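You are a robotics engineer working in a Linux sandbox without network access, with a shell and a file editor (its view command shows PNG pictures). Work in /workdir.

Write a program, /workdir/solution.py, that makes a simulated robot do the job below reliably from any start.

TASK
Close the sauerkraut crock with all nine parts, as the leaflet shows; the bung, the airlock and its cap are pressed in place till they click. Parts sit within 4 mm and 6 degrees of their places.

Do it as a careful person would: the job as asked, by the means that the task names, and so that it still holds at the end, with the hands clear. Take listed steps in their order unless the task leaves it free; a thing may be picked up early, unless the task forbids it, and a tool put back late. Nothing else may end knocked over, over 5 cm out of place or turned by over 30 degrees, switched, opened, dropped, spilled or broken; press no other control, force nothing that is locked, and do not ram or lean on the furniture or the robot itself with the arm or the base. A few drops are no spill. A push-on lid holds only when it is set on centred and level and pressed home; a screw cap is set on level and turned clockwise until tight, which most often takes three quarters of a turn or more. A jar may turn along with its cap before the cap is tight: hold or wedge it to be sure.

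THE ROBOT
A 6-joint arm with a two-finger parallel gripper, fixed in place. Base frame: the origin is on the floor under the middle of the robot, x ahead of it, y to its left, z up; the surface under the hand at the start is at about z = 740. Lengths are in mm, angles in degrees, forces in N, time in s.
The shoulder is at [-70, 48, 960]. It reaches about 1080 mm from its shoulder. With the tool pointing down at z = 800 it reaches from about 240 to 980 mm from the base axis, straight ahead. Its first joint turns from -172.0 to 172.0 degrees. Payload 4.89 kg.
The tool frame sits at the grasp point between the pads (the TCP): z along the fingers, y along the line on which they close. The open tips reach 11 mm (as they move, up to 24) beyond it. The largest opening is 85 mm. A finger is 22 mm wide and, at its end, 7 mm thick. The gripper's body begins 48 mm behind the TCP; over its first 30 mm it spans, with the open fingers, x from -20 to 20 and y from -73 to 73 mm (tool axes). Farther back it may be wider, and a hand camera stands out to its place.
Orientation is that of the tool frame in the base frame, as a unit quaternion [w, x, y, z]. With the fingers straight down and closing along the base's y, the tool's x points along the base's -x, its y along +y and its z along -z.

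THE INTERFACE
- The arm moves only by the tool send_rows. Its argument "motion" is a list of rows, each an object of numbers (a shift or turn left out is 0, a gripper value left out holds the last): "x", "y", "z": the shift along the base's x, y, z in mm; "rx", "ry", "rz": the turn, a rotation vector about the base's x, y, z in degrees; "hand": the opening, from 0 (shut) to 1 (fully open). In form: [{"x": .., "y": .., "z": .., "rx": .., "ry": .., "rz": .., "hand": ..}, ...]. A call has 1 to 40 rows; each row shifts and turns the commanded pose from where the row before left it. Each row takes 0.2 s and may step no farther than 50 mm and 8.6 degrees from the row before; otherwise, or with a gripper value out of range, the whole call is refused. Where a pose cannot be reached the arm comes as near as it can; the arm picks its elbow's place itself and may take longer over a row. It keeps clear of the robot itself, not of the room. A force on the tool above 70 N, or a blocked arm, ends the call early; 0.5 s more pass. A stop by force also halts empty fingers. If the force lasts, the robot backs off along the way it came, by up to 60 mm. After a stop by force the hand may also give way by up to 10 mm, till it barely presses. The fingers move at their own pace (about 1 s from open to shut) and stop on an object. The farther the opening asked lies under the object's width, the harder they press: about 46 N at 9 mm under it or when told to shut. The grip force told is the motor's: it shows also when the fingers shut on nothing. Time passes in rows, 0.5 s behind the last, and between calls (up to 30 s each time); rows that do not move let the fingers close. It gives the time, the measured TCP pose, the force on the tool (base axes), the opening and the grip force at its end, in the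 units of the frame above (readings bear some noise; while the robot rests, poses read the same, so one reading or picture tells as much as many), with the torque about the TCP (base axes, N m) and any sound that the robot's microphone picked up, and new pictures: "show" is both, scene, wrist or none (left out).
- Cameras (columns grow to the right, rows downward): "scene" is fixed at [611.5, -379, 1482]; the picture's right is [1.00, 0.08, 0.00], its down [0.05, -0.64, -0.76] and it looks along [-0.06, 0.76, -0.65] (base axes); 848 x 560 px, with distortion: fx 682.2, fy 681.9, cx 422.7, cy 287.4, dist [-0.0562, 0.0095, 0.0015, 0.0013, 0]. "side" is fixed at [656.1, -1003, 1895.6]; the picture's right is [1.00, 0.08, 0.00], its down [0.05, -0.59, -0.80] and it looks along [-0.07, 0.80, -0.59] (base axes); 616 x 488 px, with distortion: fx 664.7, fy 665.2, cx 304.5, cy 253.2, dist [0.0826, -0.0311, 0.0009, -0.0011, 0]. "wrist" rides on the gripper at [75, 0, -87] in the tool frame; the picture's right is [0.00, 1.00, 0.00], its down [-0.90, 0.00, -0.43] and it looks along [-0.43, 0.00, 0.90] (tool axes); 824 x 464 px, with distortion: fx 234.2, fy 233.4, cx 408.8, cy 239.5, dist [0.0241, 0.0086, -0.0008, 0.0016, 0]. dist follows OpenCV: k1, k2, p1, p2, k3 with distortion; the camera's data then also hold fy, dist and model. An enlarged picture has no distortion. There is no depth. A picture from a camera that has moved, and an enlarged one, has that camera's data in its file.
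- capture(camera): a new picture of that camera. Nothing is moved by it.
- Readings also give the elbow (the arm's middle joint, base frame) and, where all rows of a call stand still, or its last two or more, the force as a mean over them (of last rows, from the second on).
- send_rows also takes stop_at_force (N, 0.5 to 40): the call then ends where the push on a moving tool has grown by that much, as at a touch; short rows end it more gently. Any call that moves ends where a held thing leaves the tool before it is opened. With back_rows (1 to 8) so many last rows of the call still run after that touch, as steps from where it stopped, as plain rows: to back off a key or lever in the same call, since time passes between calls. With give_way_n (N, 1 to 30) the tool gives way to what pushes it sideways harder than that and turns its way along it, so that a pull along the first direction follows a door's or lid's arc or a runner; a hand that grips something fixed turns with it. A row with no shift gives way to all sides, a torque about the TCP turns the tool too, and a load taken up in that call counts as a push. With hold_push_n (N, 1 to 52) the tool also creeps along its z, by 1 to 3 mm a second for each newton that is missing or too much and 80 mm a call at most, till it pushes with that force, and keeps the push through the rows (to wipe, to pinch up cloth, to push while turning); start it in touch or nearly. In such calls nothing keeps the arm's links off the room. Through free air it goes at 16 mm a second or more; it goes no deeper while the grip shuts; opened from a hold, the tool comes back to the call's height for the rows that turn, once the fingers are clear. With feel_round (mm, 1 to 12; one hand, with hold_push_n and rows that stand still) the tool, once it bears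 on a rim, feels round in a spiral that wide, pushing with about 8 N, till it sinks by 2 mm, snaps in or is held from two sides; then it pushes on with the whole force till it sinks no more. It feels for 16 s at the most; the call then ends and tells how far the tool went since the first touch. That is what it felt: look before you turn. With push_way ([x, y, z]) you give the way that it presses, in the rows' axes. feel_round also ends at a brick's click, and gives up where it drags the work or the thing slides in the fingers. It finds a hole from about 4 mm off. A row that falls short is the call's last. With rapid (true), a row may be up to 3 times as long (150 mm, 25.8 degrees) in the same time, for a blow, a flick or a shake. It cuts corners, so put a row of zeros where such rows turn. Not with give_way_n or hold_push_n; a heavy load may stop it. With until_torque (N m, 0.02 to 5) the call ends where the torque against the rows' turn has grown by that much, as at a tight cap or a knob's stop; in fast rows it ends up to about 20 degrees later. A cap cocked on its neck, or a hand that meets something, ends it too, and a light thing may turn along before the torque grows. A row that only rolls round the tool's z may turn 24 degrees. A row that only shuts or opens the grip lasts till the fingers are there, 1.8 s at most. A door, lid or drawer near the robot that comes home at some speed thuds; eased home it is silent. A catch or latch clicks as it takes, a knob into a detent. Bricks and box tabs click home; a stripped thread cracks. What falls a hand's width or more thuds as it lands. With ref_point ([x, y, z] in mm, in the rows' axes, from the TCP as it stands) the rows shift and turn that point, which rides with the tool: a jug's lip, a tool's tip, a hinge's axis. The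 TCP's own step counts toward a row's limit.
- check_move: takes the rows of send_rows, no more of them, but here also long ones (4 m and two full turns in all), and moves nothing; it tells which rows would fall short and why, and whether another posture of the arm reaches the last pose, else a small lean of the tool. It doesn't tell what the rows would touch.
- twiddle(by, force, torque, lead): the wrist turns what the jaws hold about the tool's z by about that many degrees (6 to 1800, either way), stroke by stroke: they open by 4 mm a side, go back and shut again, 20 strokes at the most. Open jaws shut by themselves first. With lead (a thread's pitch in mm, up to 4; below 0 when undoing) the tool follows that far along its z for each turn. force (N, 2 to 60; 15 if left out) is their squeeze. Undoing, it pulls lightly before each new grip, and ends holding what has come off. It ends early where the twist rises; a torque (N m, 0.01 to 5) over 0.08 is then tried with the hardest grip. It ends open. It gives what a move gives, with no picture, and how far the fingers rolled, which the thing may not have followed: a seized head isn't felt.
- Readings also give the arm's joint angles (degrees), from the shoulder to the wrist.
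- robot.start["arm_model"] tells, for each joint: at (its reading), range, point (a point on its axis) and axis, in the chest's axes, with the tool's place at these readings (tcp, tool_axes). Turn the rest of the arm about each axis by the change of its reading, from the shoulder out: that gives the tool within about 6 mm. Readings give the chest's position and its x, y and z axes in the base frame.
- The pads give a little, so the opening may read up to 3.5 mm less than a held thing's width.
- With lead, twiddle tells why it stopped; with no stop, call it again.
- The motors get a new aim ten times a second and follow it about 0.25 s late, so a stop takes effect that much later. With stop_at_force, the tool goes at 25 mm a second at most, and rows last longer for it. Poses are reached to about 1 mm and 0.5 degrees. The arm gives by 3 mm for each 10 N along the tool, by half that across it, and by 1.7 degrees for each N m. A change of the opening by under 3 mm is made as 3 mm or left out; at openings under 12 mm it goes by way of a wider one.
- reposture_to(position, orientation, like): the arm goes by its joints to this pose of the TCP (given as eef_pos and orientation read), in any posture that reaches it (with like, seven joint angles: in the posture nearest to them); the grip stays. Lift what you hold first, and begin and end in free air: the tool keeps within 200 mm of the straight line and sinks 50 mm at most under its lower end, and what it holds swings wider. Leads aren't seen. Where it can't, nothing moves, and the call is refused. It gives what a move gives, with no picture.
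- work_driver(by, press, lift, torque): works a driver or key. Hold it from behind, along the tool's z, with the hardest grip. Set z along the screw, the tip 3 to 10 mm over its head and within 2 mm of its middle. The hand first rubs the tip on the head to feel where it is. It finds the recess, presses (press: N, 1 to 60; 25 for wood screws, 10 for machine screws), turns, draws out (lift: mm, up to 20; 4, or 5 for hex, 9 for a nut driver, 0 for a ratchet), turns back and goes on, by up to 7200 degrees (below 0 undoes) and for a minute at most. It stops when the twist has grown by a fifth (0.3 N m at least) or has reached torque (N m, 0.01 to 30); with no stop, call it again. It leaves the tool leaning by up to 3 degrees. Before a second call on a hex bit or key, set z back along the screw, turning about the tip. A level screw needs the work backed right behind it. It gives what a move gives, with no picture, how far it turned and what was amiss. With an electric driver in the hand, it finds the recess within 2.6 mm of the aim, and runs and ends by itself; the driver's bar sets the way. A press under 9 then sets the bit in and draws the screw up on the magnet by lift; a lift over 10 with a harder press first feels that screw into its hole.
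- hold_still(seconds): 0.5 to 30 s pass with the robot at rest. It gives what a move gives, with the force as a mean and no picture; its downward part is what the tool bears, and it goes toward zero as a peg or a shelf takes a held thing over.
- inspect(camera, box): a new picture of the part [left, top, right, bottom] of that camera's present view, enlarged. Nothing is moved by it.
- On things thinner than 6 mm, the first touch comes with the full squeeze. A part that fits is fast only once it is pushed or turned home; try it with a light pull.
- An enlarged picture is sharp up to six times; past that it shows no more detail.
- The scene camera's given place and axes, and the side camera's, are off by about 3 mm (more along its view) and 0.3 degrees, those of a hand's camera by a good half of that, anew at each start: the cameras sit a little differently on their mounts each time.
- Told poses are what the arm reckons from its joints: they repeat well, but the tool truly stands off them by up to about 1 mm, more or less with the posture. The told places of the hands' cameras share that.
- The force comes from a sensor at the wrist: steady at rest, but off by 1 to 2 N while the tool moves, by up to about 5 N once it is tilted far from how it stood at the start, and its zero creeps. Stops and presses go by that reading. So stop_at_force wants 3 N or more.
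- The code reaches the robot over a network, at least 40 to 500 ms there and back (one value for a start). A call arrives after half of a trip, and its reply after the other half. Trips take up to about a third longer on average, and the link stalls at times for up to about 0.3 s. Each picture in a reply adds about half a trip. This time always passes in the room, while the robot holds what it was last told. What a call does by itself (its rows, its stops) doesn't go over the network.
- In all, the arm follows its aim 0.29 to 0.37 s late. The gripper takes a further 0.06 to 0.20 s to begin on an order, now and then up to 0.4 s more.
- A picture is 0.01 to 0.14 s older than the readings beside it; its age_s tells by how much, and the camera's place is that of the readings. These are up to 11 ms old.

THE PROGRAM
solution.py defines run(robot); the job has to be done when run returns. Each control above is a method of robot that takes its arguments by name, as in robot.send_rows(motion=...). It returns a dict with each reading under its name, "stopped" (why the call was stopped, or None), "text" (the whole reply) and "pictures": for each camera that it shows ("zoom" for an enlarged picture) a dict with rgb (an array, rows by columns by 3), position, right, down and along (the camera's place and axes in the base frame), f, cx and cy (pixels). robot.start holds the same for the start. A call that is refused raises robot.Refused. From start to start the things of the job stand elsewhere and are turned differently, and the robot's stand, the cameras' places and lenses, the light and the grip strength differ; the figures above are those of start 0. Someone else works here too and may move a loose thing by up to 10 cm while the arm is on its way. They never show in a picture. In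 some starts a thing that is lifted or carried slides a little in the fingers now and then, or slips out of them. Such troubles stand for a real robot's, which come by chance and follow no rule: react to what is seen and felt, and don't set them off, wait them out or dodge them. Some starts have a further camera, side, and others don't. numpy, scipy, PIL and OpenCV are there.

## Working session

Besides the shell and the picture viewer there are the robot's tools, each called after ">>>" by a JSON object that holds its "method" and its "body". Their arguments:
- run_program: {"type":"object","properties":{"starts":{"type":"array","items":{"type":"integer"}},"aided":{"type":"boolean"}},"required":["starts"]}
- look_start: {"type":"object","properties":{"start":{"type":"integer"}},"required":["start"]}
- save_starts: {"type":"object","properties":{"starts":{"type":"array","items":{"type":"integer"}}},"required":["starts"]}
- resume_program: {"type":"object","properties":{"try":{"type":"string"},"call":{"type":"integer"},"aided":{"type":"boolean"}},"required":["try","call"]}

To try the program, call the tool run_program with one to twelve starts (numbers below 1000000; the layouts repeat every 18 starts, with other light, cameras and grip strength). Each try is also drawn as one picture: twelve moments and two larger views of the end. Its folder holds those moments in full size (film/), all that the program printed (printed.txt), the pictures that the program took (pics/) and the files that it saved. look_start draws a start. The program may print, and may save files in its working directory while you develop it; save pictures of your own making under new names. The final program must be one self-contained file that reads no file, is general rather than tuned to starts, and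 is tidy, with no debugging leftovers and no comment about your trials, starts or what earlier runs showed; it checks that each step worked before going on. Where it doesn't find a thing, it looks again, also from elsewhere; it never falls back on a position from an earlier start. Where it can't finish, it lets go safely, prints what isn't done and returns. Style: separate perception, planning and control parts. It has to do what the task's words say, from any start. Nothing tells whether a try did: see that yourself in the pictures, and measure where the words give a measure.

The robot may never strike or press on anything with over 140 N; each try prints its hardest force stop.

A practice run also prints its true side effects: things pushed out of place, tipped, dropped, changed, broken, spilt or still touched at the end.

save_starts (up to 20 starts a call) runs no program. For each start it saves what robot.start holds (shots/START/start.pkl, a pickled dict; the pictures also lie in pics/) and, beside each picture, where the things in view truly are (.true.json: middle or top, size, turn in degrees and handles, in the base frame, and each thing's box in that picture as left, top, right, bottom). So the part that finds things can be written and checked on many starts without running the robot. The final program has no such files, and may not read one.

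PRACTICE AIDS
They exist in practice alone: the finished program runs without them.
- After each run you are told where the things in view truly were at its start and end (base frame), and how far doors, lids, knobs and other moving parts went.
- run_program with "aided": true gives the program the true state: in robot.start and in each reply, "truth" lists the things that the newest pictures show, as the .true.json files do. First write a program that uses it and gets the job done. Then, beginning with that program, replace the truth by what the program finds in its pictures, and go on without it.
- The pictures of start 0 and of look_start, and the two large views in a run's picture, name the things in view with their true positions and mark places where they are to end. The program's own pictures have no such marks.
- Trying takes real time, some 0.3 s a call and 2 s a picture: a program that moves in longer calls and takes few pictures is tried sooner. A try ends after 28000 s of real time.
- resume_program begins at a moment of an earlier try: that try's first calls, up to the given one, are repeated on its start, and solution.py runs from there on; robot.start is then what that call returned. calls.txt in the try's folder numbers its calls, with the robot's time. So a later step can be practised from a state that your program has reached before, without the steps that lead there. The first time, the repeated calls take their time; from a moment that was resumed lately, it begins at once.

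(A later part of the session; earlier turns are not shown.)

```bash
cd /workdir && wc -l src/*.py && cat src/40_find.py
```

```text
    15 src/00_head.py
   404 src/10_geometry.py
    50 src/20_shapes.py
   137 src/25_robot.py
   130 src/28_world.py
   190 src/30_fit.py
   298 src/40_find.py
    73 src/45_eyes.py
   316 src/50_plan.py
   131 src/60_control.py
   190 src/65_lookout.py
   149 src/70_handler.py
   126 src/80_job.py
  2209 total
# ======================================================================================
# Perception: finding things by their colours
# ======================================================================================

@dataclass
class Look:
    """How a thing looks from above: its colour, and the ring or disc that has it at a height over the ground."""
    hue: tuple
    saturation: tuple
    value: tuple
    radii: tuple = (0, 0)
    height: float = 0.0
    heart: tuple = None     # the middle of that patch in the thing's frame, where it isn't the thing's middle
    shear: float = 0.0      # degrees of hue that count for each unit of saturation over that of wood


SURE, CERTAIN = 0.36, 0.7    # the least score of a fit that is believed, and of one that ends a search
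ANY_HUE = (-100, 400)
MAT_COLOUR = np.array([0.77, 1.0, 0.79])
LOOKS = {
    "crock": Look((8, 26), (0.28, 2), (0.2, 0.95), (65, 79), 100),
    "covered crock": Look((8, 26), (0.4, 2), (0.15, 0.88), (0, 76), 120),
    "lid": Look((8, 26), (0.4, 2), (0.15, 0.88), (0, 76), 16),
    "plate": Look(ANY_HUE, (-1, 0.22), (0.55, 2), (0, 60), 6),
    "seal": Look((8, 27), (0.5, 2), (0.45, 2), (66, 73), 8),
    "weight": Look((190, 245), (0.1, 2), (0.12, 2), (0, 42), 16, (0, 35.5, 9)),
    "holder": Look((38, 65), (0.12, 0.6), (0.7, 2), (6, 16), 12),
    "cap": Look((-15, 13), (0.25, 2), (0.3, 2), (0, 21), 8),
    "bung": Look(ANY_HUE, (-1, 0.3), (-1, 0.5), (0, 15), 14),
    "airlock": Look(ANY_HUE, (-1, 0.19), (0.45, 2), (0, 19), 20, (0, 0, 44)),
    "float": Look((41, 72), (0.25, 2), (0.3, 2), (0, 11), 16, shear=35),
    "cloth": Look((41, 72), (0.25, 2), (0.1, 2), shear=35),
    "glare": Look(ANY_HUE, (-1, 0.2), (0.93, 2)),
    "mat": Look((75, 175), (0.12, 2), (0.12, 2)),
    "paper": Look(ANY_HUE, (-1, 0.26), (0.3, 2)),
}
# The tilts at which things lie
RESTS = {"cap": (0, 22, 180), "bung": (0, 75, 180), "airlock": (0, 90), "float": (0, 90, 180)}
RESTS_AFTER_FALL = {"plate": (20, 40), "weight": (24, 162), "seal": (20, 40), "lid": (20, 40), "airlock": (180,),
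                    "cap": (90, 158)}


def likeness(view, kind):
    """For each pixel, from 0 to 1, how well it has that kind's colour."""
    look = LOOKS[kind]
    hue, saturation, value = view.hsv
    result = 1.0
    for channel, (low, high), soft in zip((hue + look.shear * (saturation - 0.4), saturation, value),
                                          (look.hue, look.saturation, look.value), (4, 0.08, 0.1)):
        result = result * np.clip(np.minimum(channel - low, high - channel) / soft + 0.5, 0, 1)
    return result


def white_balance(views, mat):
    """The gains for red, green and blue that give the mat its true colour in the views of one camera."""
    points = mat.points[mat.normals[:, 2] > 0.9]
    colours = []
    for view in views:
        columns, rows = view.project(points[view.shows(points)])[0].astype(int).T
        colours.append(view.rgb[rows, columns] + 1.0)
    colours = np.vstack(colours)
    colours = colours[(colours.argmax(axis=1) == 1) & (colours[:, 1] > 50) & (colours[:, 1] < 245)]
    return np.float32(MAT_COLOUR / np.median(colours / colours[:, 1:2], axis=0) if len(colours) > 50 else np.ones(3))


def colour_share(views, body, kind, others):
    """How much of what the views show of a body has that kind's colour."""
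    found = []
    for view in views:
        facing = np.sum(body.normals * unit(view.pose.p - body.points), axis=1) > 0.3
        points = (body.points + 0.3 * body.normals)[facing]
        columns, rows = view.project(points[view.shows(points, [body, *others])])[0].astype(int).T
        found.append(likeness(view, kind)[rows, columns])
    return float(np.concatenate(found).sum() / max(sum(map(len, found)), 5))


class Chart:
    """A grid of points in space, onto which pictures are laid."""

    def __init__(self, pose, low, high, step):
        self.pose, self.low, self.step = pose, np.array(low, float), step
        xs, ys = (np.arange(a, b + step / 2, step) for a, b in zip(low, high))
        self.points = pose.apply(np.stack([*np.meshgrid(xs, ys), np.zeros((len(ys), len(xs)))], axis=-1))

    def drape(self, bodies):
        """Lift the points of a level chart onto the tops of the bodies."""
        for body in bodies:
            cells = np.round((self.pose.local(body.points)[:, 1::-1] - self.low[::-1]) / self.step).astype(int)
            inside = np.all((cells >= 0) & (cells < self.points.shape[:2]), axis=1)
            tops = np.zeros(self.points.shape[:2], np.float32)
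            np.maximum.at(tops, tuple(cells[inside].T), body.points[inside, 2])
            self.points[..., 2] = np.maximum(self.points[..., 2], ndimage.grey_closing(tops, int(15 / self.step)))
        return self

    def sample(self, view, values):
        pixels = view.project(self.points)[0].astype(np.float32)
        return cv2.remap(values.astype(np.float32), pixels[..., 0], pixels[..., 1], cv2.INTER_LINEAR)

    def seen(self, view, others):
        """1 where the view shows the chart's points, else 0."""
        some = self.points[2::4, 2::4]
        mask = view.shows(some.reshape(-1, 3), others).reshape(some.shape[:2]).astype(np.float32)
        return cv2.resize(mask, self.points.shape[1::-1], interpolation=cv2.INTER_NEAREST)

    def ring(self, inner, outer):
        reach = np.arange(-int(outer / self.step), int(outer / self.step) + 1) * self.step
        radius = np.hypot(*np.meshgrid(reach, reach))
        kernel = ((radius >= inner) & (radius <= outer)).astype(np.float32)
        return kernel / kernel.sum()


def work_area(mat, step):
    return Chart(mat.pose, (-720, -450), (720, 330), step)


def find_mat(view):
    """The work board, with its y pointing away from the robot, or None."""
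    green = likeness(view, "mat")
    best_share, best_pose = 0.4, None
    for yaw in np.arange(0, 360, 2.0):
        chart = Chart(Pose(turn(Z, yaw), (0, 0, TABLE_HEIGHT + MAT_HEIGHT)), (-900, 250), (900, 1200), 8)
        share = cv2.blur(chart.sample(view, green), (int(MAT_LENGTH / 8), int(MAT_WIDTH / 8)),
                         borderType=cv2.BORDER_CONSTANT)
        peak = np.unravel_index(share.argmax(), share.shape)
        if share[peak] > best_share:
            best_share, best_pose = share[peak], Pose(chart.pose.R, chart.points[peak] - MAT_HEIGHT * Z)
    if best_pose is None:
        return None
    return fit_body([view], Body(SHAPES["mat"], best_pose), (15, 15, 0), 0, 2, ((30, 6, 30), (10, 2.5, 20))).body


def find_leaflet(views, mat):
    """The leaflet, which leans back from the mat's far edge, or None."""
    chart = Chart(mat.pose @ Pose(turn(X, 90 - LEAFLET_LEAN), (0, MAT_WIDTH / 2 + 10, 0)), (-700, 10), (700, 280), 5)
    seen = [chart.seen(view, ()) for view in views]
    paper = sum(chart.sample(view, likeness(view, "paper")) * mask for view, mask in zip(views, seen))
    share = np.sum(paper / np.maximum(sum(seen), 1), axis=0) / np.maximum(np.sum(sum(seen) > 0, axis=0), 10)
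    share = ndimage.uniform_filter1d(share, int(LEAFLET_WIDTH / chart.step), mode="constant")
    if share.max() < 0.25:
        return None
    sheet = Body(SHAPES["sheet"], chart.pose @ Pose(p=(-700 + chart.step * share.argmax(), 0, 0)))
    sheet = fit_body(views, sheet, (20, 3, 3), (1.5, 0), 0, ((45, 5, 60), (10, 2.5, 20))).body
    return Body(SHAPES["leaflet"], Pose(mat.pose.R, sheet.pose.p))


def find_cloth(views, world):
    """Cloth that has the float's colour, or None."""
    chart = work_area(world.fixed["mat"], 3)
    chart.points[..., 2] += 15
    seen = [chart.seen(view, world.hiders("cloth")) for view in views]
    share = sum(chart.sample(view, likeness(view, "cloth")) * mask for view, mask in zip(views, seen))
    footprint = cv2.GaussianBlur(share / np.maximum(sum(seen), 1), (0, 0), 2) > 0.4
    footprint = ndimage.binary_opening(ndimage.binary_fill_holes(footprint), chart.ring(0, 21) > 0)
    if not footprint.any():
        return None
    return Body(Shape([Heap(footprint, chart.low, chart.step, 80)], round_about_z=False), chart.pose)


def spots(views, kind, world, others, grounds):
    """Points on the ground where that kind of thing seems to be, the likeliest first."""
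    name = "covered crock" if kind == "crock" and "lid" in world.seated else kind
    look = LOOKS[name]
    chart = work_area(world.fixed["mat"], 3).drape(grounds)
    chart.points[..., 2] += look.height
    inner, outer = look.radii
    own = chart.ring(inner, outer)
    around = chart.ring(outer + 9, outer + 24) if inner < 20 else chart.ring(0, inner - 25)
    colour, cover = 0.0, 0.0
    for view in views:
        seen = chart.seen(view, others)
        if look.hue != ANY_HUE:
            seen = seen * (1 - chart.sample(view, likeness(view, "glare")))
        colour, cover = colour + chart.sample(view, likeness(view, name)) * seen, cover + seen
    response = ((cv2.filter2D(colour, -1, own) - 1.2 * cv2.filter2D(colour, -1, around))
                / (cv2.filter2D(cover, -1, own) + 0.4 * len(views) ** 0.5))
    found, least = [], 0.04
    while len(found) < 10 and response.max() > least:
        point = chart.points[np.unravel_index(response.argmax(), response.shape)]
        if inner > 20 or all(other.distance(point[None])[0] > min(outer / 2, 8) for other in others):
            found.append(point - look.height * Z)
            least = max(least, 0.2 * response.max())
        response[np.linalg.norm(chart.points - point, axis=2) < 1.5 * SHAPES[kind].radius] = 0
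    return found


def attitudes(kind, has_fallen):
    """The ways in which that kind of thing may come to rest."""
    tilts = RESTS.get(kind, (0,)) + (RESTS_AFTER_FALL.get(kind, ()) if has_fallen else ())
    found = []
    for tilt in tilts:
        ways = (0,) if tilt % 180 == 0 else range(0, 360, 24 if 60 < tilt < 120 else 60)
        yaws = range(0, 360, 30 if tilt else 20) if kind == "weight" else (0,)
        found += [turn(heading(way), tilt) @ turn(Z, yaw) for way in ways for yaw in yaws]
    return found


def heart(kind):
    return np.array(LOOKS[kind].heart or SHAPES[kind].middle, float)


def grounded(body, height):
    return body.at(body.pose.shifted((height - body.points[:, 2].min()) * Z))


def guesses_at(point, kind, world, is_ground=False):
    """How a thing may lie whose heart is at a point, or over a point of the ground."""
    shape = SHAPES[kind] if kind != "crock" else world.shell("bowl").shape if world.seated else SHAPES["bowl"]
    guesses = [Body(shape, Pose(axes, point - axes @ heart(kind)))
               for axes in attitudes(kind, world.may_have_fallen(kind))]
    return [grounded(body, point[2]) for body in guesses] if is_ground else guesses


def guesses_leaning(views, kind, world, others):
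    """How a part may lean against the crock; those poses in which the views show its colour best."""
    crock, guesses = world.loose["crock"], []
    for way, tilt in itertools.product(range(0, 360, 12), range(35, 80, 10)):
        body = Body(SHAPES[kind], Pose(turn(heading(way + 90), tilt), crock.middle + 190 * heading(way)))
        body = grounded(body, world.ground(crock.middle + 150 * heading(way)))
        for _ in range(3):
            body = body.at(body.pose.shifted(-heading(way) * crock.distance(body.points[::3], 200).min()))
        guesses.append(body)
    return sorted(guesses, key=lambda guess: -colour_share(views, guess, kind, others))[:12]


def right_way_round(views, fit, kind, stages, others, margin=0.0):
    """A fit, or that of the same thing end for end if the pictures bear that out better."""
    if kind not in ("airlock", "float", "weight"):
        return fit
    reverse = fit.body.at(fit.body.pose @ Pose(turn(Y, 180), 2 * heart(kind)[2] * Z))
    reverse = fit_body(views, reverse, 2, 3, 0, stages, others)
    return reverse if reverse.evidence > fit.evidence + margin and reverse.score > SURE else fit


def recognise(views, kind, guesses, others, stages):
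    """The best fit that comes of the guesses."""
    spin = 10 if kind == "weight" else 0
    reach = float(np.clip(guesses[0].shape.radius / 3.5, 9, 20))
    tries = [fit_body(views, body, reach / 2, 8, spin, ((reach, reach / 6, 24), (reach / 2, reach / 9, 8)), others)
             for body in guesses]
    tries.sort(key=lambda fit: -fit.score)
    best = max((fit_body(views, fit.body, 3, 5, spin / 2, stages, others) for fit in tries[:4]),
               key=lambda fit: fit.score)
    if kind == "crock":
        handles = max((fit_body(views, Body(SHAPES["handles"], best.body.pose @ Pose(turn(Z, yaw))), 0.5, 0.2, 5,
                                COARSE, [best.body, *others]) for yaw in range(0, 180, 10)), key=lambda fit: fit.score)
        yaw = bearing(best.body.pose.R.T @ handles.body.pose.R[:, 0])
        best.body = Body(SHAPES["crock"], best.body.pose @ Pose(turn(Z, yaw)))
    return right_way_round(views, best, kind, stages, others)


def is_credible(fit, views, kind, others):
    """Whether a fit is good, or fair and of the right colour, and doesn't lie where something else does."""
    inner = fit.body.points - 3 * fit.body.normals
    if fit.score < SURE or any(np.mean(other.distance(inner, 0) < -1) > 0.3 for other in others):
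        return False
    return fit.score > 0.56 or colour_share(views, fit.body, kind, others) > (0.05 if kind == "crock" else 0.15)


def exposure(fit, others):
    """The largest share of a fitted body that one of its views shows."""
    return max([view.shows(fit.body.points[::3], others).mean() for view in fit.scores], default=0.0)


def find(views, kind, world, others, grounds):
    """The best fit of that kind of thing on the table or on one of the `grounds`, or None."""

    def hovering(body, point):
        lowest = body.points[:, 2].min()
        return lowest - np.clip(lowest, TABLE_HEIGHT - 4, max(point[2], TABLE_HEIGHT + MAT_HEIGHT) + 8)

    def merit(fit, point):
        doubts = sum(length(fit.body.middle - place) < 20 for other, place in world.mirages if other == kind)
        trust = ((1 if len(fit.scores) > 1 else 0.7) * min(1, 0.2 + 1.2 * exposure(fit, others))
                 * min(1, 0.7 + 2 * colour_share(views, fit.body, kind, others)))
        return fit.score * trust - abs(hovering(fit.body, point)) / 40 - 0.2 * doubts

    def candidates():
        for point in spots(views, kind, world, others, grounds):
            fit = recognise(views, kind, guesses_at(point, kind, world, is_ground=True), others, ROUGH)
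            yield fit, point
            if fit.score > SURE and hovering(fit.body, point):
                # Seen well from one side only: slide it along that line of sight onto the ground.
                sight = fit.body.middle - max(fit.scores, key=fit.scores.get).pose.p
                rise = world.ground(fit.body.middle) - fit.body.points[:, 2].min()
                slid = fit.body.pose.apply(heart(kind)) + sight * rise / sight[2]
                yield recognise(views, kind, guesses_at(slid, kind, world), others, ROUGH), point
        if kind in ("plate", "seal", "lid") and world.may_have_fallen(kind):
            guesses = guesses_leaning(views, kind, world, others)
            yield recognise(views, kind, guesses, others, ROUGH), world.loose["crock"].pose.p

    best, best_merit = None, 0.0
    for fit, point in candidates():
        if fit.score > best_merit and merit(fit, point) > best_merit and is_credible(fit, views, kind, others):
            best, best_merit = fit, merit(fit, point)
            if best_merit > CERTAIN:
                break
    return best
```

```bash
cd /workdir && cat src/20_shapes.py src/28_world.py && cat t16.py
```

```text
# ======================================================================================
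# Shapes of the things
# ======================================================================================

def _crock_handles():
    corners = [(72, -22.5, 70.5), (85.5, -15, 70.5), (85.5, 15, 70.5), (72, 22.5, 70.5)]
    return [rod(np.multiply(a, (side, 1, 1)), np.multiply(b, (side, 1, 1)), 4.8)
            for side in (-1, 1) for a, b in zip(corners, corners[1:])]


def _half_moon(radius, gap):
    start = np.degrees(np.arcsin(gap / radius))
    return [radius * heading(a)[:2] for a in np.linspace(start, 180 - start, 17)]


def _rounded_rectangle(half_length, half_width, radius):
    return [np.multiply((half_length - radius, half_width - radius), np.sign(heading(corner + 45)[:2]))
            + radius * heading(corner + a)[:2] for corner in (0, 90, 180, 270) for a in (0, 30, 60, 90)]


MAT_LENGTH, MAT_WIDTH, MAT_HEIGHT = 840.0, 280.0, 12.0
LEAFLET_WIDTH, LEAFLET_LEAN = 420.0, 27.0
CROCK_BODY = Round([(0, 0), (71.3, 0), (71.3, 90), (80, 90), (80, 103.2), (79.2, 104), (75.3, 104), (74.5, 103.2),
                    (74.5, 100), (64.8, 100), (64, 99.2), (64, 55), (0, 55)], faint=(1, 2, 11))
SHAPES = {
    "crock": Shape([CROCK_BODY] + _crock_handles(), round_about_z=False),
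    "bowl": Shape([CROCK_BODY]),
    "handles": Shape(_crock_handles(), round_about_z=False),
    "plate": Shape([Round([(0, 0), (60.3, 0), (61.5, 1.2), (61.5, 4.8), (60.3, 6), (8, 6), (8, 34), (6, 36), (0, 36)])]),
    "weight": Shape([Prism(_half_moon(59, 12), 2, 16, rounding=2), box((-17.5, 26.6, 13.6), (17.5, 37.9, 34), 2.2)],
                    round_about_z=False),
    "seal": Shape([Round([(65.3, 0.3), (73.5, 0.3), (73.5, 10.2), (72.7, 11), (66.1, 11), (65.3, 10.2)])]),
    "lid": Shape([Round([(10.4, 0), (63.5, 0), (63.5, 7), (77.2, 7), (78, 7.8), (78, 16.2), (77.2, 17), (22, 17),
                         (22, 36.2), (21.2, 37), (11.5, 37), (10.4, 35.9)])]),
    "bung": Shape([Round([(4.7, 0), (8.3, 0), (10, 1.8), (10, 12), (14.2, 12), (15, 12.8), (15, 23.2), (14.2, 24),
                          (5.9, 24), (4.7, 22.8)])]),
    "airlock": Shape([Round([(0, 0), (3.2, 0), (4.2, 1), (4.2, 20), (17.2, 20), (18, 20.8), (18, 68), (15, 68),
                             (15, 24), (4.4, 24), (4.4, 57), (3.2, 58.2), (0, 58.2)])]),
    "float": Shape([Round([(7.5, 0), (9.8, 0), (10.5, 0.7), (10.5, 30.7), (10.5, 33.3), (9.8, 34), (0, 34), (0, 31),
                           (7.5, 31)])]),
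    "cap": Shape([Round([(18.5, 0), (21, 0), (21.5, 0.5), (21.5, 7.5), (21.5, 11.2), (20.7, 12), (0, 12), (0, 7.5),
                         (18.5, 7.5)])]),
    "holder": Shape([Round([(5, 0), (16, 0), (16, 15.2), (15.2, 16), (6, 16), (5, 15)])]),
    "mat": Shape([Prism(_rounded_rectangle(MAT_LENGTH / 2, MAT_WIDTH / 2, 20), 0, MAT_HEIGHT)], round_about_z=False),
    "sheet": Shape([box((-LEAFLET_WIDTH / 2, 0, -0.2), (LEAFLET_WIDTH / 2, 297, 0))], round_about_z=False),
    "leaflet": Shape([Prism([(-5, 0), (190, 0), (140, 268), (130, 268)], -LEAFLET_WIDTH / 2 - 6, LEAFLET_WIDTH / 2 + 6,
                            Pose(np.column_stack([Y, Z, X])))], round_about_z=False),
}


# ======================================================================================
# What is known about the table
# ======================================================================================

TABLE_HEIGHT = 740.0
HOME_DISTANCE, HOME_ANGLE = 3.2, 4.5


class Trouble(Exception):
    """A step didn't go as planned; a new look and a new try may mend it."""


def kind_of(name):
    return name.split()[0]


@dataclass
class Seat:
    """Where a part goes: on the axis of its support, so high over the support's origin."""
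    support: str
    height: float
    entry: float            # how far it goes down from where it first may touch
    clicks: bool = False


SEATS = {
    "plate": Seat("crock", 55, 49),
    "weight": Seat("crock", 61, 43),
    "seal": Seat("crock", 100, 4),
    "lid": Seat("crock", 104, 7),
    "bung": Seat("lid", 25, 12, clicks=True),
    "airlock": Seat("bung", 4, 20, clicks=True),
    "float": Seat("airlock", 27, 41),
    "cap": Seat("airlock", 60.5, 7.5, clicks=True),
}
ORDER = ("plate", "weight 1", "weight 2", "seal", "lid", "bung", "airlock", "float", "cap")
COVERS = ("seal", "lid", "bung", "airlock")


class World:
    """Fixed things, loose things (the crock and its parts), and which parts are in the crock."""

    def __init__(self):
        self.fixed = {"table": Body(Shape([box((-2000, -2000, -300), (2000, 2000, 0))]), along_axis(TABLE_HEIGHT))}
        self.loose = {}
        self.seated = []
        self.handled = set()    # the parts that have been lifted, and so may have fallen anywhere
        self.slips = []         # (name, width, cost) of the grips out of which a part has slipped
        self.mirages = []       # (kind, place) where a close look didn't find what was expected
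        self.held = None        # the name of the part in the hand
        self.grip = None

    def bodies(self, *without):
        return [body for name, body in {**self.fixed, **self.loose}.items() if name not in without]

    def hiders(self, *without):
        return self.bodies("table", "mat", *without)

    def load(self):
        """The held part in the tool's frame, or None."""
        return self.held and Body(SHAPES[kind_of(self.held)], self.grip.pose.inverse())

    def carry(self, tool):
        """Put the held part where the hand has it."""
        if self.held:
            self.loose[self.held] = self.load().at(tool @ self.load().pose)

    def may_have_fallen(self, kind):
        return any(kind_of(name) == kind and name not in self.seated for name in self.handled)

    def members(self, name):
        """The names of a thing and of all that sits in it."""
        return [name, *self.seated] if name == "crock" else [name]

    def shell(self, crock="crock"):
        """The crock and the parts that close it as one body, in the crock's frame."""
        frame = self.loose["crock"].pose
        parts = [self.loose[name].at(frame.inverse() @ self.loose[name].pose) for name in self.seated if name in COVERS]
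        return Body(Group([Body(SHAPES[crock], Pose()), *parts]), frame)

    def move_crock(self, pose):
        change = pose @ self.loose["crock"].pose.inverse()
        for name in self.members("crock"):
            self.loose[name] = self.loose[name].at(change @ self.loose[name].pose)

    def ground(self, point):
        """The height of the mat or the table under a point."""
        mat = self.fixed["mat"]
        probe = np.array([[point[0], point[1], mat.middle[2]]])
        return mat.pose.p[2] + MAT_HEIGHT * (mat.distance(probe)[0] < 0)

    def is_on_crock(self, name):
        return length(self.loose["crock"].pose.local(self.loose[name].middle)[:2]) < 75

    def seats(self, name):
        """The poses in which a part is home, leaving aside the free spin of a round one."""
        seat = SEATS[kind_of(name)]
        home = self.loose[seat.support].pose @ along_axis(seat.height)
        if kind_of(name) != "weight":
            return [home]
        taken = [self.loose[other].middle for other in self.seated if kind_of(other) == "weight" and other != name]
        return [pose for pose in (home, home @ Pose(turn(Z, 180))) if all(pose.local(point)[1] < 0 for point in taken)]

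    def misplacement(self, name):
        """How far a part is from home: sideways, upward, and in degrees."""
        body = self.loose[name]
        errors = []
        for seat in self.seats(name):
            offset = seat.local(body.middle) - body.shape.middle
            angle = angle_between(seat.axis, body.pose.axis) if body.shape.is_round else length(
                rotvec(seat.R.T @ body.pose.R))
            errors.append((length(offset[:2]), offset[2], angle))
        return min(errors, key=lambda error: error[0])

    def is_home(self, name):
        sideways, upward, angle = self.misplacement(name)
        if name == "float":     # once it is down in the airlock, its walls keep it within the limits
            return sideways < 5 and abs(upward) < 2.5
        return math.hypot(sideways, upward) < HOME_DISTANCE and angle < HOME_ANGLE

    def is_near_home(self, name):
        sideways, upward, _ = self.misplacement(name)
        return sideways < 12 and abs(upward) < 20

    def is_entered(self, name):
        """Whether a part that clicks sits in the mouth of its seat, ready to be pressed."""
        seat, (sideways, upward, angle) = SEATS[kind_of(name)], self.misplacement(name)
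        return seat.clicks and sideways < 4 and upward < seat.entry - 1.2 and angle < 11


from dev import *
import multiprocessing as mp
H=Shape([SHAPES['weight'].solids[1]],False); S=Shape([SHAPES['weight'].solids[0]],False)
def one(d):
    r=Run(d); out=[]
    for i,f in enumerate(r.fits):
        k=f['out'][0]
        if k!='weight' or f['score']<0.36 or f['fn']=='find': continue
        sn=[s for s in r.L['snaps'] if s['nfit']<=i][-1]
        if sn['fn']!='study': continue
        V,a,kw,b=r.fit(i); o=r.others(i)
        A=fit_body(V,Body(H,b.pose),0.3,0.3,0.3,FINE[:1],[Body(S,b.pose),*o])
        out.append((A.score,max(A.scores.values()),d[5:].replace('_start','/'),i,b.tilt))
    return out
if __name__=='__main__':
    ds=[d for a in sys.argv[1:] for d in sorted(glob.glob(f'runs/{a}*')) if glob.glob(d+'/log.pkl')]
    with mp.Pool(2) as p: R=sum(p.map(one,ds),[])
    R.sort(); print(len(R)); print(' | '.join('%.2f %.2f %s %d t%.0f'%x for x in R[:20])); print(' '.join('%.0f'%(100*x[0]) for x in R[20:]))
```

```bash
cd /workdir && cat src/65_lookout.py src/70_handler.py src/80_job.py
```

```text
# ======================================================================================
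# Skills: looking from the right places
# ======================================================================================

CLOSE = COARSE[1:] + FINE
OVERVIEW_SHIFTS = ((0, 0), (90, 70), (-90, -70))    # along and across the mat, so that each round sees from elsewhere


class CrockMoved(Trouble):
    """The crock isn't seen where it was."""


class Lookout:
    """Moves the hand camera about, and keeps the world's picture up to date."""

    def __init__(self, world, eyes, planner, mover):
        self.world, self.eyes, self.planner, self.mover, self.arm = world, eyes, planner, mover, mover.arm
        self.shifts = itertools.cycle(OVERVIEW_SHIFTS)

    def overviews(self):
        """Pictures of the whole work area, from four places over the mat."""
        mat, views = self.world.fixed["mat"].pose @ Pose(p=(*next(self.shifts), 0)), []
        stops = sorted((-330, -110, 110, 330), reverse=bool(mat.local(self.arm.tool.p)[0] > 0))
        for i, along in enumerate(stops):
            self.mover.go(self.planner.viewpoint(mat.apply((along, -55, 0)), 480, self.arm.tool,
                                                 lambda tool: 9 * (1 - abs(tool.R[:, 1] @ mat.R[:, 0]))), 290)
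            if not self.eyes.is_calibrated:
                self.eyes.calibrate_wrist(views)
            for near, far in ((-310, -60), (-60, 200)):
                views.append(self.eyes.picture("wrist", mat.apply([(along, near, 0), (along, far, 0)]), 0.8))
            along = stops[i - 2] * 1.15
            views.append(self.eyes.picture("scene", mat.apply(
                [(along + a, b, 0) for a in (-140, 140) for b in (-300, 190)]), 1.5))
        return views

    def survey(self):
        """Find the mat, the leaflet and the loose things."""
        whole = self.eyes.picture("scene", slack=3)
        mat = find_mat(whole) or find_mat(self.eyes.picture("wrist"))
        if mat is None:
            raise Trouble("the work board isn't in sight")
        self.world.fixed["mat"] = mat
        self.identify(self.overviews(), whole)

    def identify(self, views, whole):
        """Large and plain things come first: they set the scene camera, and aren't then taken for the others."""
        world = self.world
        wrist, scene = ([view for view in views if view.camera == camera] for camera in ("wrist", "scene"))
        world.fixed["mat"] = fit_body(wrist, world.fixed["mat"], (6, 6, 0), 0, 1, ((14, 3, 30),) + ROUGH).body
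        self.eyes.balance([*views, whole], world.fixed["mat"])
        leaflet = find_leaflet([*views, whole], world.fixed["mat"])
        if leaflet is not None:
            world.fixed["leaflet"] = leaflet
        for name in ("crock", "lid", "plate", "seal", "cap", "bung"):
            self.spot(name, wrist)
        if len(world.loose) > 2:
            self.eyes.calibrate_scene(scene, list(world.loose.values()))
        for name in ("crock", "lid", "plate", "seal", "weight 1", "weight 2", "cap", "bung", "airlock"):
            self.spot(name, views)
        cloth = find_cloth(views, self.world)
        if cloth is not None:
            self.world.fixed["cloth"] = cloth
        for name in ("holder", "float"):
            self.spot(name, views)

    def spot(self, name, views):
        """Find a thing anywhere in the views; tell whether it was found."""
        world = self.world
        grounds = [world.loose[other] for other in world.members("crock") if name in world.handled]
        fit = find(views, kind_of(name), world, world.hiders(*world.members(name)), [world.fixed["mat"]] + grounds)
        if fit is None:
            return False
        self._update(name, fit.body)
        return True

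    def _update(self, name, body):
        if name == "crock" and name in self.world.loose:
            old = self.world.loose[name].pose
            self.world.move_crock(body.pose @ Pose(turn(Z, 0 if old.R[:, 0] @ body.pose.R[:, 0] > 0 else 180)))
        else:
            self.world.loose[name] = body

    def search(self, name):
        """Look for a thing around the place where it was, and then everywhere."""
        last = self.world.loose.get(name)
        if last is not None:
            place = np.r_[last.middle[:2], self.world.ground(last.middle) + 20]
            self.mover.go(self.planner.viewpoint(place, 400, self.arm.tool), 130)
            around = place + [(x, y, 0) for x in (-150, 150) for y in (-150, 150)]
            if self.spot(name, [self.eyes.picture("wrist", around, 0.6), self.eyes.picture("scene", around, 1.2)]):
                return
        views = self.overviews()
        if not self.spot(name, views) and not (self.world.fixed.pop("cloth", None) and self.spot(name, views)):
            raise Trouble("it isn't in sight")

    def study(self, name):
        """Take a close look at a loose thing, and give the views that show it."""
        world, kind = self.world, kind_of(name)
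        body = world.shell() if name == "crock" else world.loose[name]

        def taste(tool):
            return 12 * abs(abs(tool.R @ SIGHT @ body.pose.axis) - 0.65) if 50 < body.tilt < 130 else 0.0

        distance = max(200, 2.6 * world.loose[name].shape.radius) + (130 if world.held else 0)
        self.mover.go(self.planner.viewpoint(body.middle, distance, self.arm.tool, taste,
                                             world.hiders(*world.members(name))))
        views = [self.eyes.close_up("wrist", [body], 16), self.eyes.close_up("scene", [body], 16, 1.2)]
        hiders = world.hiders("cloth", *world.members(name))
        guesses = guesses_at(body.pose.apply(heart(kind)), kind, world)
        fit = recognise(views, kind, [guesses[0].at(body.pose), *guesses], hiders, CLOSE)
        is_unmoved = fit.score > SURE and length(fit.body.middle - world.loose[name].middle) < 5
        if not (is_unmoved or is_credible(fit, views, kind, hiders)):
            world.mirages.append((kind, world.loose[name].middle))
            raise Trouble("it isn't where it was")
        self._update(name, fit.body)
        return views

    def find_and_study(self, name, is_lost=False):
        if name in self.world.loose and not is_lost:
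            try:
                return self.study(name)
            except Trouble as trouble:
                print(f"{name}: {trouble}; looking again")
        self.search(name)
        return self.study(name)

    def study_crock(self):
        """Measure the crock from two sides."""
        views = self.find_and_study("crock")
        shell, first = self.world.shell(), views[0].pose.p
        self.mover.go(self.planner.viewpoint(shell.middle + 30 * Z, 390 if self.world.held else 260, self.arm.tool,
                                             lambda tool: -length(tool.apply(CAMERA_PLACE) - first) / 60))
        views.append(self.eyes.close_up("wrist", [shell], 8))
        self._measure_crock(views, 2, 2, 2)

    def _measure_crock(self, views, shift, tilt, spin):
        """Fit the crock with what closes it, and set the scene camera (the second view) by it."""
        world = self.world
        fit = fit_body(views, world.shell(), shift, tilt, spin, CLOSE, world.hiders(*world.members("crock")))
        if fit.score < SURE:
            raise CrockMoved("the crock isn't where it was")
        world.move_crock(fit.body.pose)
        if fit.scores.get(views[1], 0) > SURE:
            self.eyes.correct("scene", Pose(p=-fit.shifts[views[1]]), views[1:2])
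            views[1].slack = 0.25

    def confirm(self, name, views):
        """A last look at a part under the hand; gives how far it lies from where it was thought to."""
        body = self.world.loose[name]
        fresh = [self.eyes.close_up("wrist", [body], 8, 0.1), self.eyes.close_up("scene", [body], 12, 1.2)]
        fit = fit_body(views + fresh, body, 2, 3, 0 if body.shape.is_round else 2, FINE, self.world.hiders(name))
        if max([fit.scores[view] for view in fresh if view in fit.scores] or [1]) < min(SURE, 0.6 * fit.score):
            raise Trouble("it has been moved")
        if right_way_round(views + fresh, fit, kind_of(name), FINE, self.world.hiders(name), 5) is not fit:
            raise Trouble("it lies the other way round")
        self.world.loose[name] = fit.body
        return fit.body.pose @ body.pose.inverse()

    def see_at_seat(self, name):
        """Measure a part that is over or in its seat, and its support in the same pictures."""
        world, support = self.world, SEATS[kind_of(name)].support
        part, base = world.loose[name], world.loose[support]
        mouth = Body(SHAPES["cap"], base.pose @ along_axis(base.shape.height - 16))
        shown = [part, mouth if support in ("lid", "bung") else base]
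        views = [self.eyes.close_up("wrist", shown, 7, 0.05), self.eyes.close_up("scene", shown, 9, 0.6)]
        self._measure_crock(views, (2, 2, 0.8), 0.7, 0.5)
        if support != "crock":
            fit = fit_body(views, world.loose[support], 0.7, 0.7, 0, FINE, world.hiders(support))
            if fit.score > 1.25 * SURE:
                world.loose[support] = fit.body

        shape = part.shape
        if world.held == "bung":
            part = Body(Squashed(shape, min(1.0, (self.arm.opening + 0.5) / shape.size[1])), part.pose)
        spin = 0 if shape.is_round else 2
        fit = fit_body(views, part, 2.5, 4, spin, CLOSE, world.hiders(name))
        if fit.score < 1.25 * SURE:
            wide = fit_body(views, part, 6, 10, 3 * spin, ((18, 3, 60),) + COARSE + FINE, world.hiders(name))
            fit = max(fit, wide, key=lambda one: one.score)
        if world.held:
            fit = right_way_round(views, fit, kind_of(name), FINE, world.hiders(name), 15)
        elif fit.score >= SURE:
            # Pictures tell little about a small tilt: take the part as lying flat where that fits as well.
            flat = fit.body.pose.turned(swing(fit.body.pose.axis, world.loose[support].pose.axis), fit.body.middle)
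            flat = fit_body(views, fit.body.at(flat), 1.5, 0.3, spin, FINE, world.hiders(name))
            fit = flat if flat.score > 0.94 * fit.score else fit
        if fit.score < SURE:
            return False
        world.loose[name] = Body(shape, fit.body.pose)
        return True
# ======================================================================================
# Skills: taking, putting and pressing
# ======================================================================================

SQUEEZE = {"plate": 10, "weight": 10, "seal": 6, "lid": 10, "bung": 8, "airlock": 7, "float": 5, "cap": 6}
FULL_PUSH = 56.0
# How hard a part is pushed while it is held, and till how far short of home. The bung must get past a springy lip.
LIGHT_PUSH = (7.0, 0.5)
HELD_PUSHES = {"bung": (28.0, 5.8), "airlock": (14.0, 0.5)}


class BadHold(Trouble):
    """The part has to be set down and taken anew."""


class Handler:
    """Moves one part at a time."""

    def __init__(self, world, planner, mover, lookout):
        self.world, self.planner, self.mover, self.lookout, self.arm = world, planner, mover, lookout, mover.arm

    def is_holding(self):
        world = self.world
        return bool(world.held) and self.arm.squeeze > 4 and (
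            self.arm.opening > world.grip.width - SQUEEZE[kind_of(world.held)] + 1.2)

    def take(self, name, grip, station, views):
        arm, world = self.arm, self.world
        self.mover.go(station.above(PICK_HOVER))
        station.tool = self.lookout.confirm(name, views) @ station.tool
        arm.set_opening(station.opening)
        self.mover.way_out = station.above(PICK_HOVER).p
        arm.move([station.above(PICK_HOVER - 10), station.above(40)], 15, rest=1)
        if arm.feel(station.tool, 6, 4):
            arm.settle_at(station.tool, 0.7)
        elif length(arm.tool.p - station.tool.p) > 3:
            raise Trouble("the fingers met something")
        arm.set_opening(grip.width - SQUEEZE[kind_of(name)], rest=2)
        closing = arm.tool.R[:, 1]
        centred = arm.tool.shifted(closing * ((station.tool.p - arm.tool.p) @ closing))
        world.held = name
        world.grip = Grip(grip.pose @ station.tool.inverse() @ centred, grip.width, grip.cost, leeway=2.0)
        if not self.is_holding() or arm.opening > grip.width + 2.5:
            world.held = None
            arm.set_opening(station.opening)
            raise Trouble("the fingers didn't close on it as they should")
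        world.handled.add(name)
        if not world.is_on_crock(name):     # rise on a slant where something overhangs it
            halfway = station.above(PICK_HOVER / 2)
            aside = self.planner.sidestep(halfway, arm.opening, world.hiders(name), world.load(), 5)
            self.mover.way_out = self.mover.way_out + aside.p - halfway.p
        self.mover.back_off()

    def line_up(self, name):
        """Bring the held part over its seat, and give the station that puts it home."""
        arm, world = self.arm, self.world
        station = self.planner.place(name, world.grip, arm.tool)[1]
        if station is None:
            raise BadHold("it can't be put home as it is held")
        hover = SEATS[kind_of(name)].entry + PLACE_HOVER - release_height(name, world.grip)
        self.mover.go(station.above(hover))
        for _ in range(4):
            if not self.is_holding():
                raise Trouble("it slipped out")
            if not self.lookout.see_at_seat(name):
                raise BadHold("it isn't in the fingers as it was taken")
            part = world.loose[name]
            world.grip.pose = part.pose.inverse() @ arm.tool
            home = min(world.seats(name), key=lambda pose: length(rotvec(pose.R @ part.pose.R.T)))
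            if angle_between(part.pose.axis, home.axis) > 35:
                raise BadHold("it sits askew in the fingers")
            if part.shape.is_round:
                home = Pose(swing(part.pose.axis, home.axis) @ part.pose.R, home.p)
            fall = unit(home.axis + 1.5 * Z) * release_height(name, world.grip)
            station.tool = home.shifted(fall) @ world.grip.pose
            station.way = home.axis
            goal = station.above(hover)
            if length(goal.p - arm.tool.p) < 3 and length(rotvec(goal.R @ arm.tool.R.T)) < 2.5:
                return station
            arm.move([goal], 10)
            world.carry(arm.tool)
        raise BadHold("it keeps shifting in the fingers")

    def put(self, name, is_retry):
        """Lower the held part into its seat and let go."""
        arm, seat = self.arm, SEATS[kind_of(name)]
        station = self.line_up(name)
        raised = release_height(name, self.world.grip)
        depth, down, snaps = seat.entry - raised, -station.way, arm.snaps

        def left():
            return (station.tool.p - arm.tool.p) @ down

        self.mover.way_out = station.above(depth + PLACE_HOVER).p
        arm.move([station.above(depth + 8)], 8, rest=1)
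        arm.settle_at(station.above(depth + 8))
        unloaded = arm.force
        if depth < 25 or arm.feel(station.above(8), 4, 2.5):
            arm.feel(station.above(0 if raised else -6), 4, 1)
        allowed = depth - 3 if seat.clicks else min(6, seat.entry / 2)
        if left() > 1.2 and (seat.clicks or left() < 10):
            force, short = HELD_PUSHES.get(name, LIGHT_PUSH)
            arm.press(down, force, left() - short, unloaded)
        elif seat.clicks:
            arm.ease_off(down, unloaded)
        if left() > allowed and is_retry and arm.snaps == snaps:
            arm.feel_round(down, unloaded)
        if left() > 2 and arm.snaps > snaps:    # the jolt of the click has made the arm back off, lid and all
            arm.feel(station.above(-2), 4, 1)
        elif left() > allowed:
            raise Trouble("it doesn't go in")
        self.let_go(station, depth + PLACE_HOVER + 35)
        self.world.loose[name] = self.world.loose[name].at(self.world.loose[name].pose.shifted(raised * down))

    def let_go(self, station, clearance):
        self.world.carry(self.arm.tool)
        self.world.held = None
        self.arm.set_opening(station.opening)
        self.mover.way_out = station.above(clearance).p
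        self.mover.back_off()
        self.arm.set_opening(FULL_OPENING)

    def set_down(self):
        """Put the held part on a free piece of the mat."""
        station = self.planner.rest(self.world.held, self.world.grip, self.arm.tool)[1]
        if station is None:
            raise Trouble("there is no place to set it down")
        self.mover.go(station.above(PICK_HOVER))
        self.mover.way_out = station.above(PICK_HOVER).p
        self.arm.feel(station.above(-10), 4, 2)
        self.let_go(station, PICK_HOVER)

    def press_home(self, name):
        """Press a part into its seat with the finger tips, till it snaps."""
        arm = self.arm
        station = self.planner.press(name, arm.tool)
        self.mover.go(station.above(30))
        arm.set_opening(station.opening)
        self.mover.way_out = station.above(40).p
        arm.move([station.above(8)], 8, rest=1)
        arm.settle_at(station.above(8))
        unloaded = arm.force
        if not arm.feel(station.above(-6), 4, 1):
            arm.press(-station.way, FULL_PUSH, self.world.misplacement(name)[1] + 6, unloaded)
        part = self.world.loose[name]
        sunk = np.clip((station.tool.p - arm.tool.p) @ station.way, 0, max(0, self.world.misplacement(name)[1]))
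        self.world.loose[name] = part.at(part.pose.shifted(-sunk * station.way))
        self.mover.back_off()
        arm.set_opening(FULL_OPENING)
# ======================================================================================
# The job
# ======================================================================================

TRIES = 8                   # for each part


class Job:
    """Puts the parts in one after the other, and goes on only when the last one is seen to be home."""

    def __init__(self, robot):
        kinematics = Kinematics(robot.start)
        self.world, self.arm = World(), Arm(robot)
        self.parking = self.arm.tool
        self.eyes = Eyes(robot, self.arm, kinematics)
        self.planner = Planner(self.world, kinematics, self.eyes.whole["scene"].pose.p)
        self.mover = Mover(self.arm, self.world, self.planner)
        self.lookout = Lookout(self.world, self.eyes, self.planner, self.mover)
        self.handler = Handler(self.world, self.planner, self.mover, self.lookout)

    def fetch(self, name, is_lost):
        """Get a part into the hand, unless it sits in its seat. If need be, it is laid out better first."""
        world = self.world
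        for _ in range(3):
            views = self.lookout.find_and_study(name, is_lost)
            if world.is_near_home(name) and self.lookout.see_at_seat(name) and (
                    world.is_home(name) or world.is_entered(name)):
                return
            for goal in (self.planner.place, self.planner.rest):
                grip, station = self.planner.transfer(name, self.arm.tool, goal)
                if grip is not None:
                    break
            else:
                raise Trouble("there is no way to take it")
            self.handler.take(name, grip, station, views)
            if goal == self.planner.place:
                return
            self.handler.set_down()
        raise Trouble("no grip suits both its place and its seat")

    def secure(self, name, snaps):
        """See that a part is home; press it if it has to click and hasn't since `snaps` were counted."""
        world, seat = self.world, SEATS[kind_of(name)]
        for presses in range(4):
            is_seen = self.lookout.see_at_seat(name)
            if seat.clicks and self.arm.snaps > snaps:
                if not (is_seen and world.is_home(name)):
                    world.loose[name] = Body(SHAPES[name], world.seats(name)[0])
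                return
            if not is_seen:
                raise Trouble("it isn't in its seat")
            if world.is_home(name) and (not seat.clicks or presses == 3):
                return
            if not world.is_entered(name) or presses == 3:
                raise Trouble("it sits badly")
            self.handler.press_home(name)

    def recover(self, trouble):
        """Bring the hand and the world's picture in order after a trouble; tell whether a part was lost."""
        is_lost = bool(self.world.held) and not self.handler.is_holding()
        if is_lost:
            self.world.carry(self.arm.tool)
            self.world.slips.append((self.world.held, self.world.grip.width, self.world.grip.cost))
            self.world.held = None
        self.mover.back_off()
        if not self.world.held:
            self.arm.set_opening(FULL_OPENING)
        if isinstance(trouble, CrockMoved):
            self.lookout.study_crock()
        elif isinstance(trouble, BadHold) and self.world.held:
            self.handler.set_down()
        return is_lost

    def install(self, name):
        snaps, trouble = self.arm.snaps, None
        for _ in range(TRIES):
            try:
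                is_lost = trouble is not None and self.recover(trouble)
                is_retry = bool(self.world.held)
                has_clicked = SEATS[kind_of(name)].clicks and self.arm.snaps > snaps
                if not (is_retry or has_clicked):
                    self.fetch(name, is_lost)
                if self.world.held:
                    self.handler.put(name, is_retry)
                self.secure(name, snaps)
                self.world.seated.append(name)
                return
            except Trouble as new_trouble:
                trouble = new_trouble
                print(f"{name}: {trouble}")
        raise Trouble(f"gave up on the {name}")

    def recheck(self, name):
        """See that a part wasn't pushed off its place by the one after it."""
        self.world.seated.remove(name)
        self.install(name)

    def retire(self):
        """Set down what the hand still holds, and lift the hand clear of everything."""
        self.mover.back_off()
        if self.handler.is_holding():
            self.handler.set_down()
        self.arm.set_opening(FULL_OPENING)
        if "mat" in self.world.fixed:
            self.mover.go(self.parking, 120)

    def run(self):
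        try:
            self.lookout.survey()
            self.lookout.study_crock()
            for name in ORDER:
                self.install(name)
                if name == "weight 2":
                    self.recheck("weight 1")
        except Trouble as trouble:
            print(f"Stopping: {trouble}.")
        try:
            self.retire()
        except Trouble as trouble:
            print(f"The hand couldn't draw back: {trouble}.")
        missing = [name for name in ORDER if name not in self.world.seated]
        print(f"Not done: {', '.join(missing)}." if missing else "The crock is closed.")


def run(robot):
    Job(robot).run()
```

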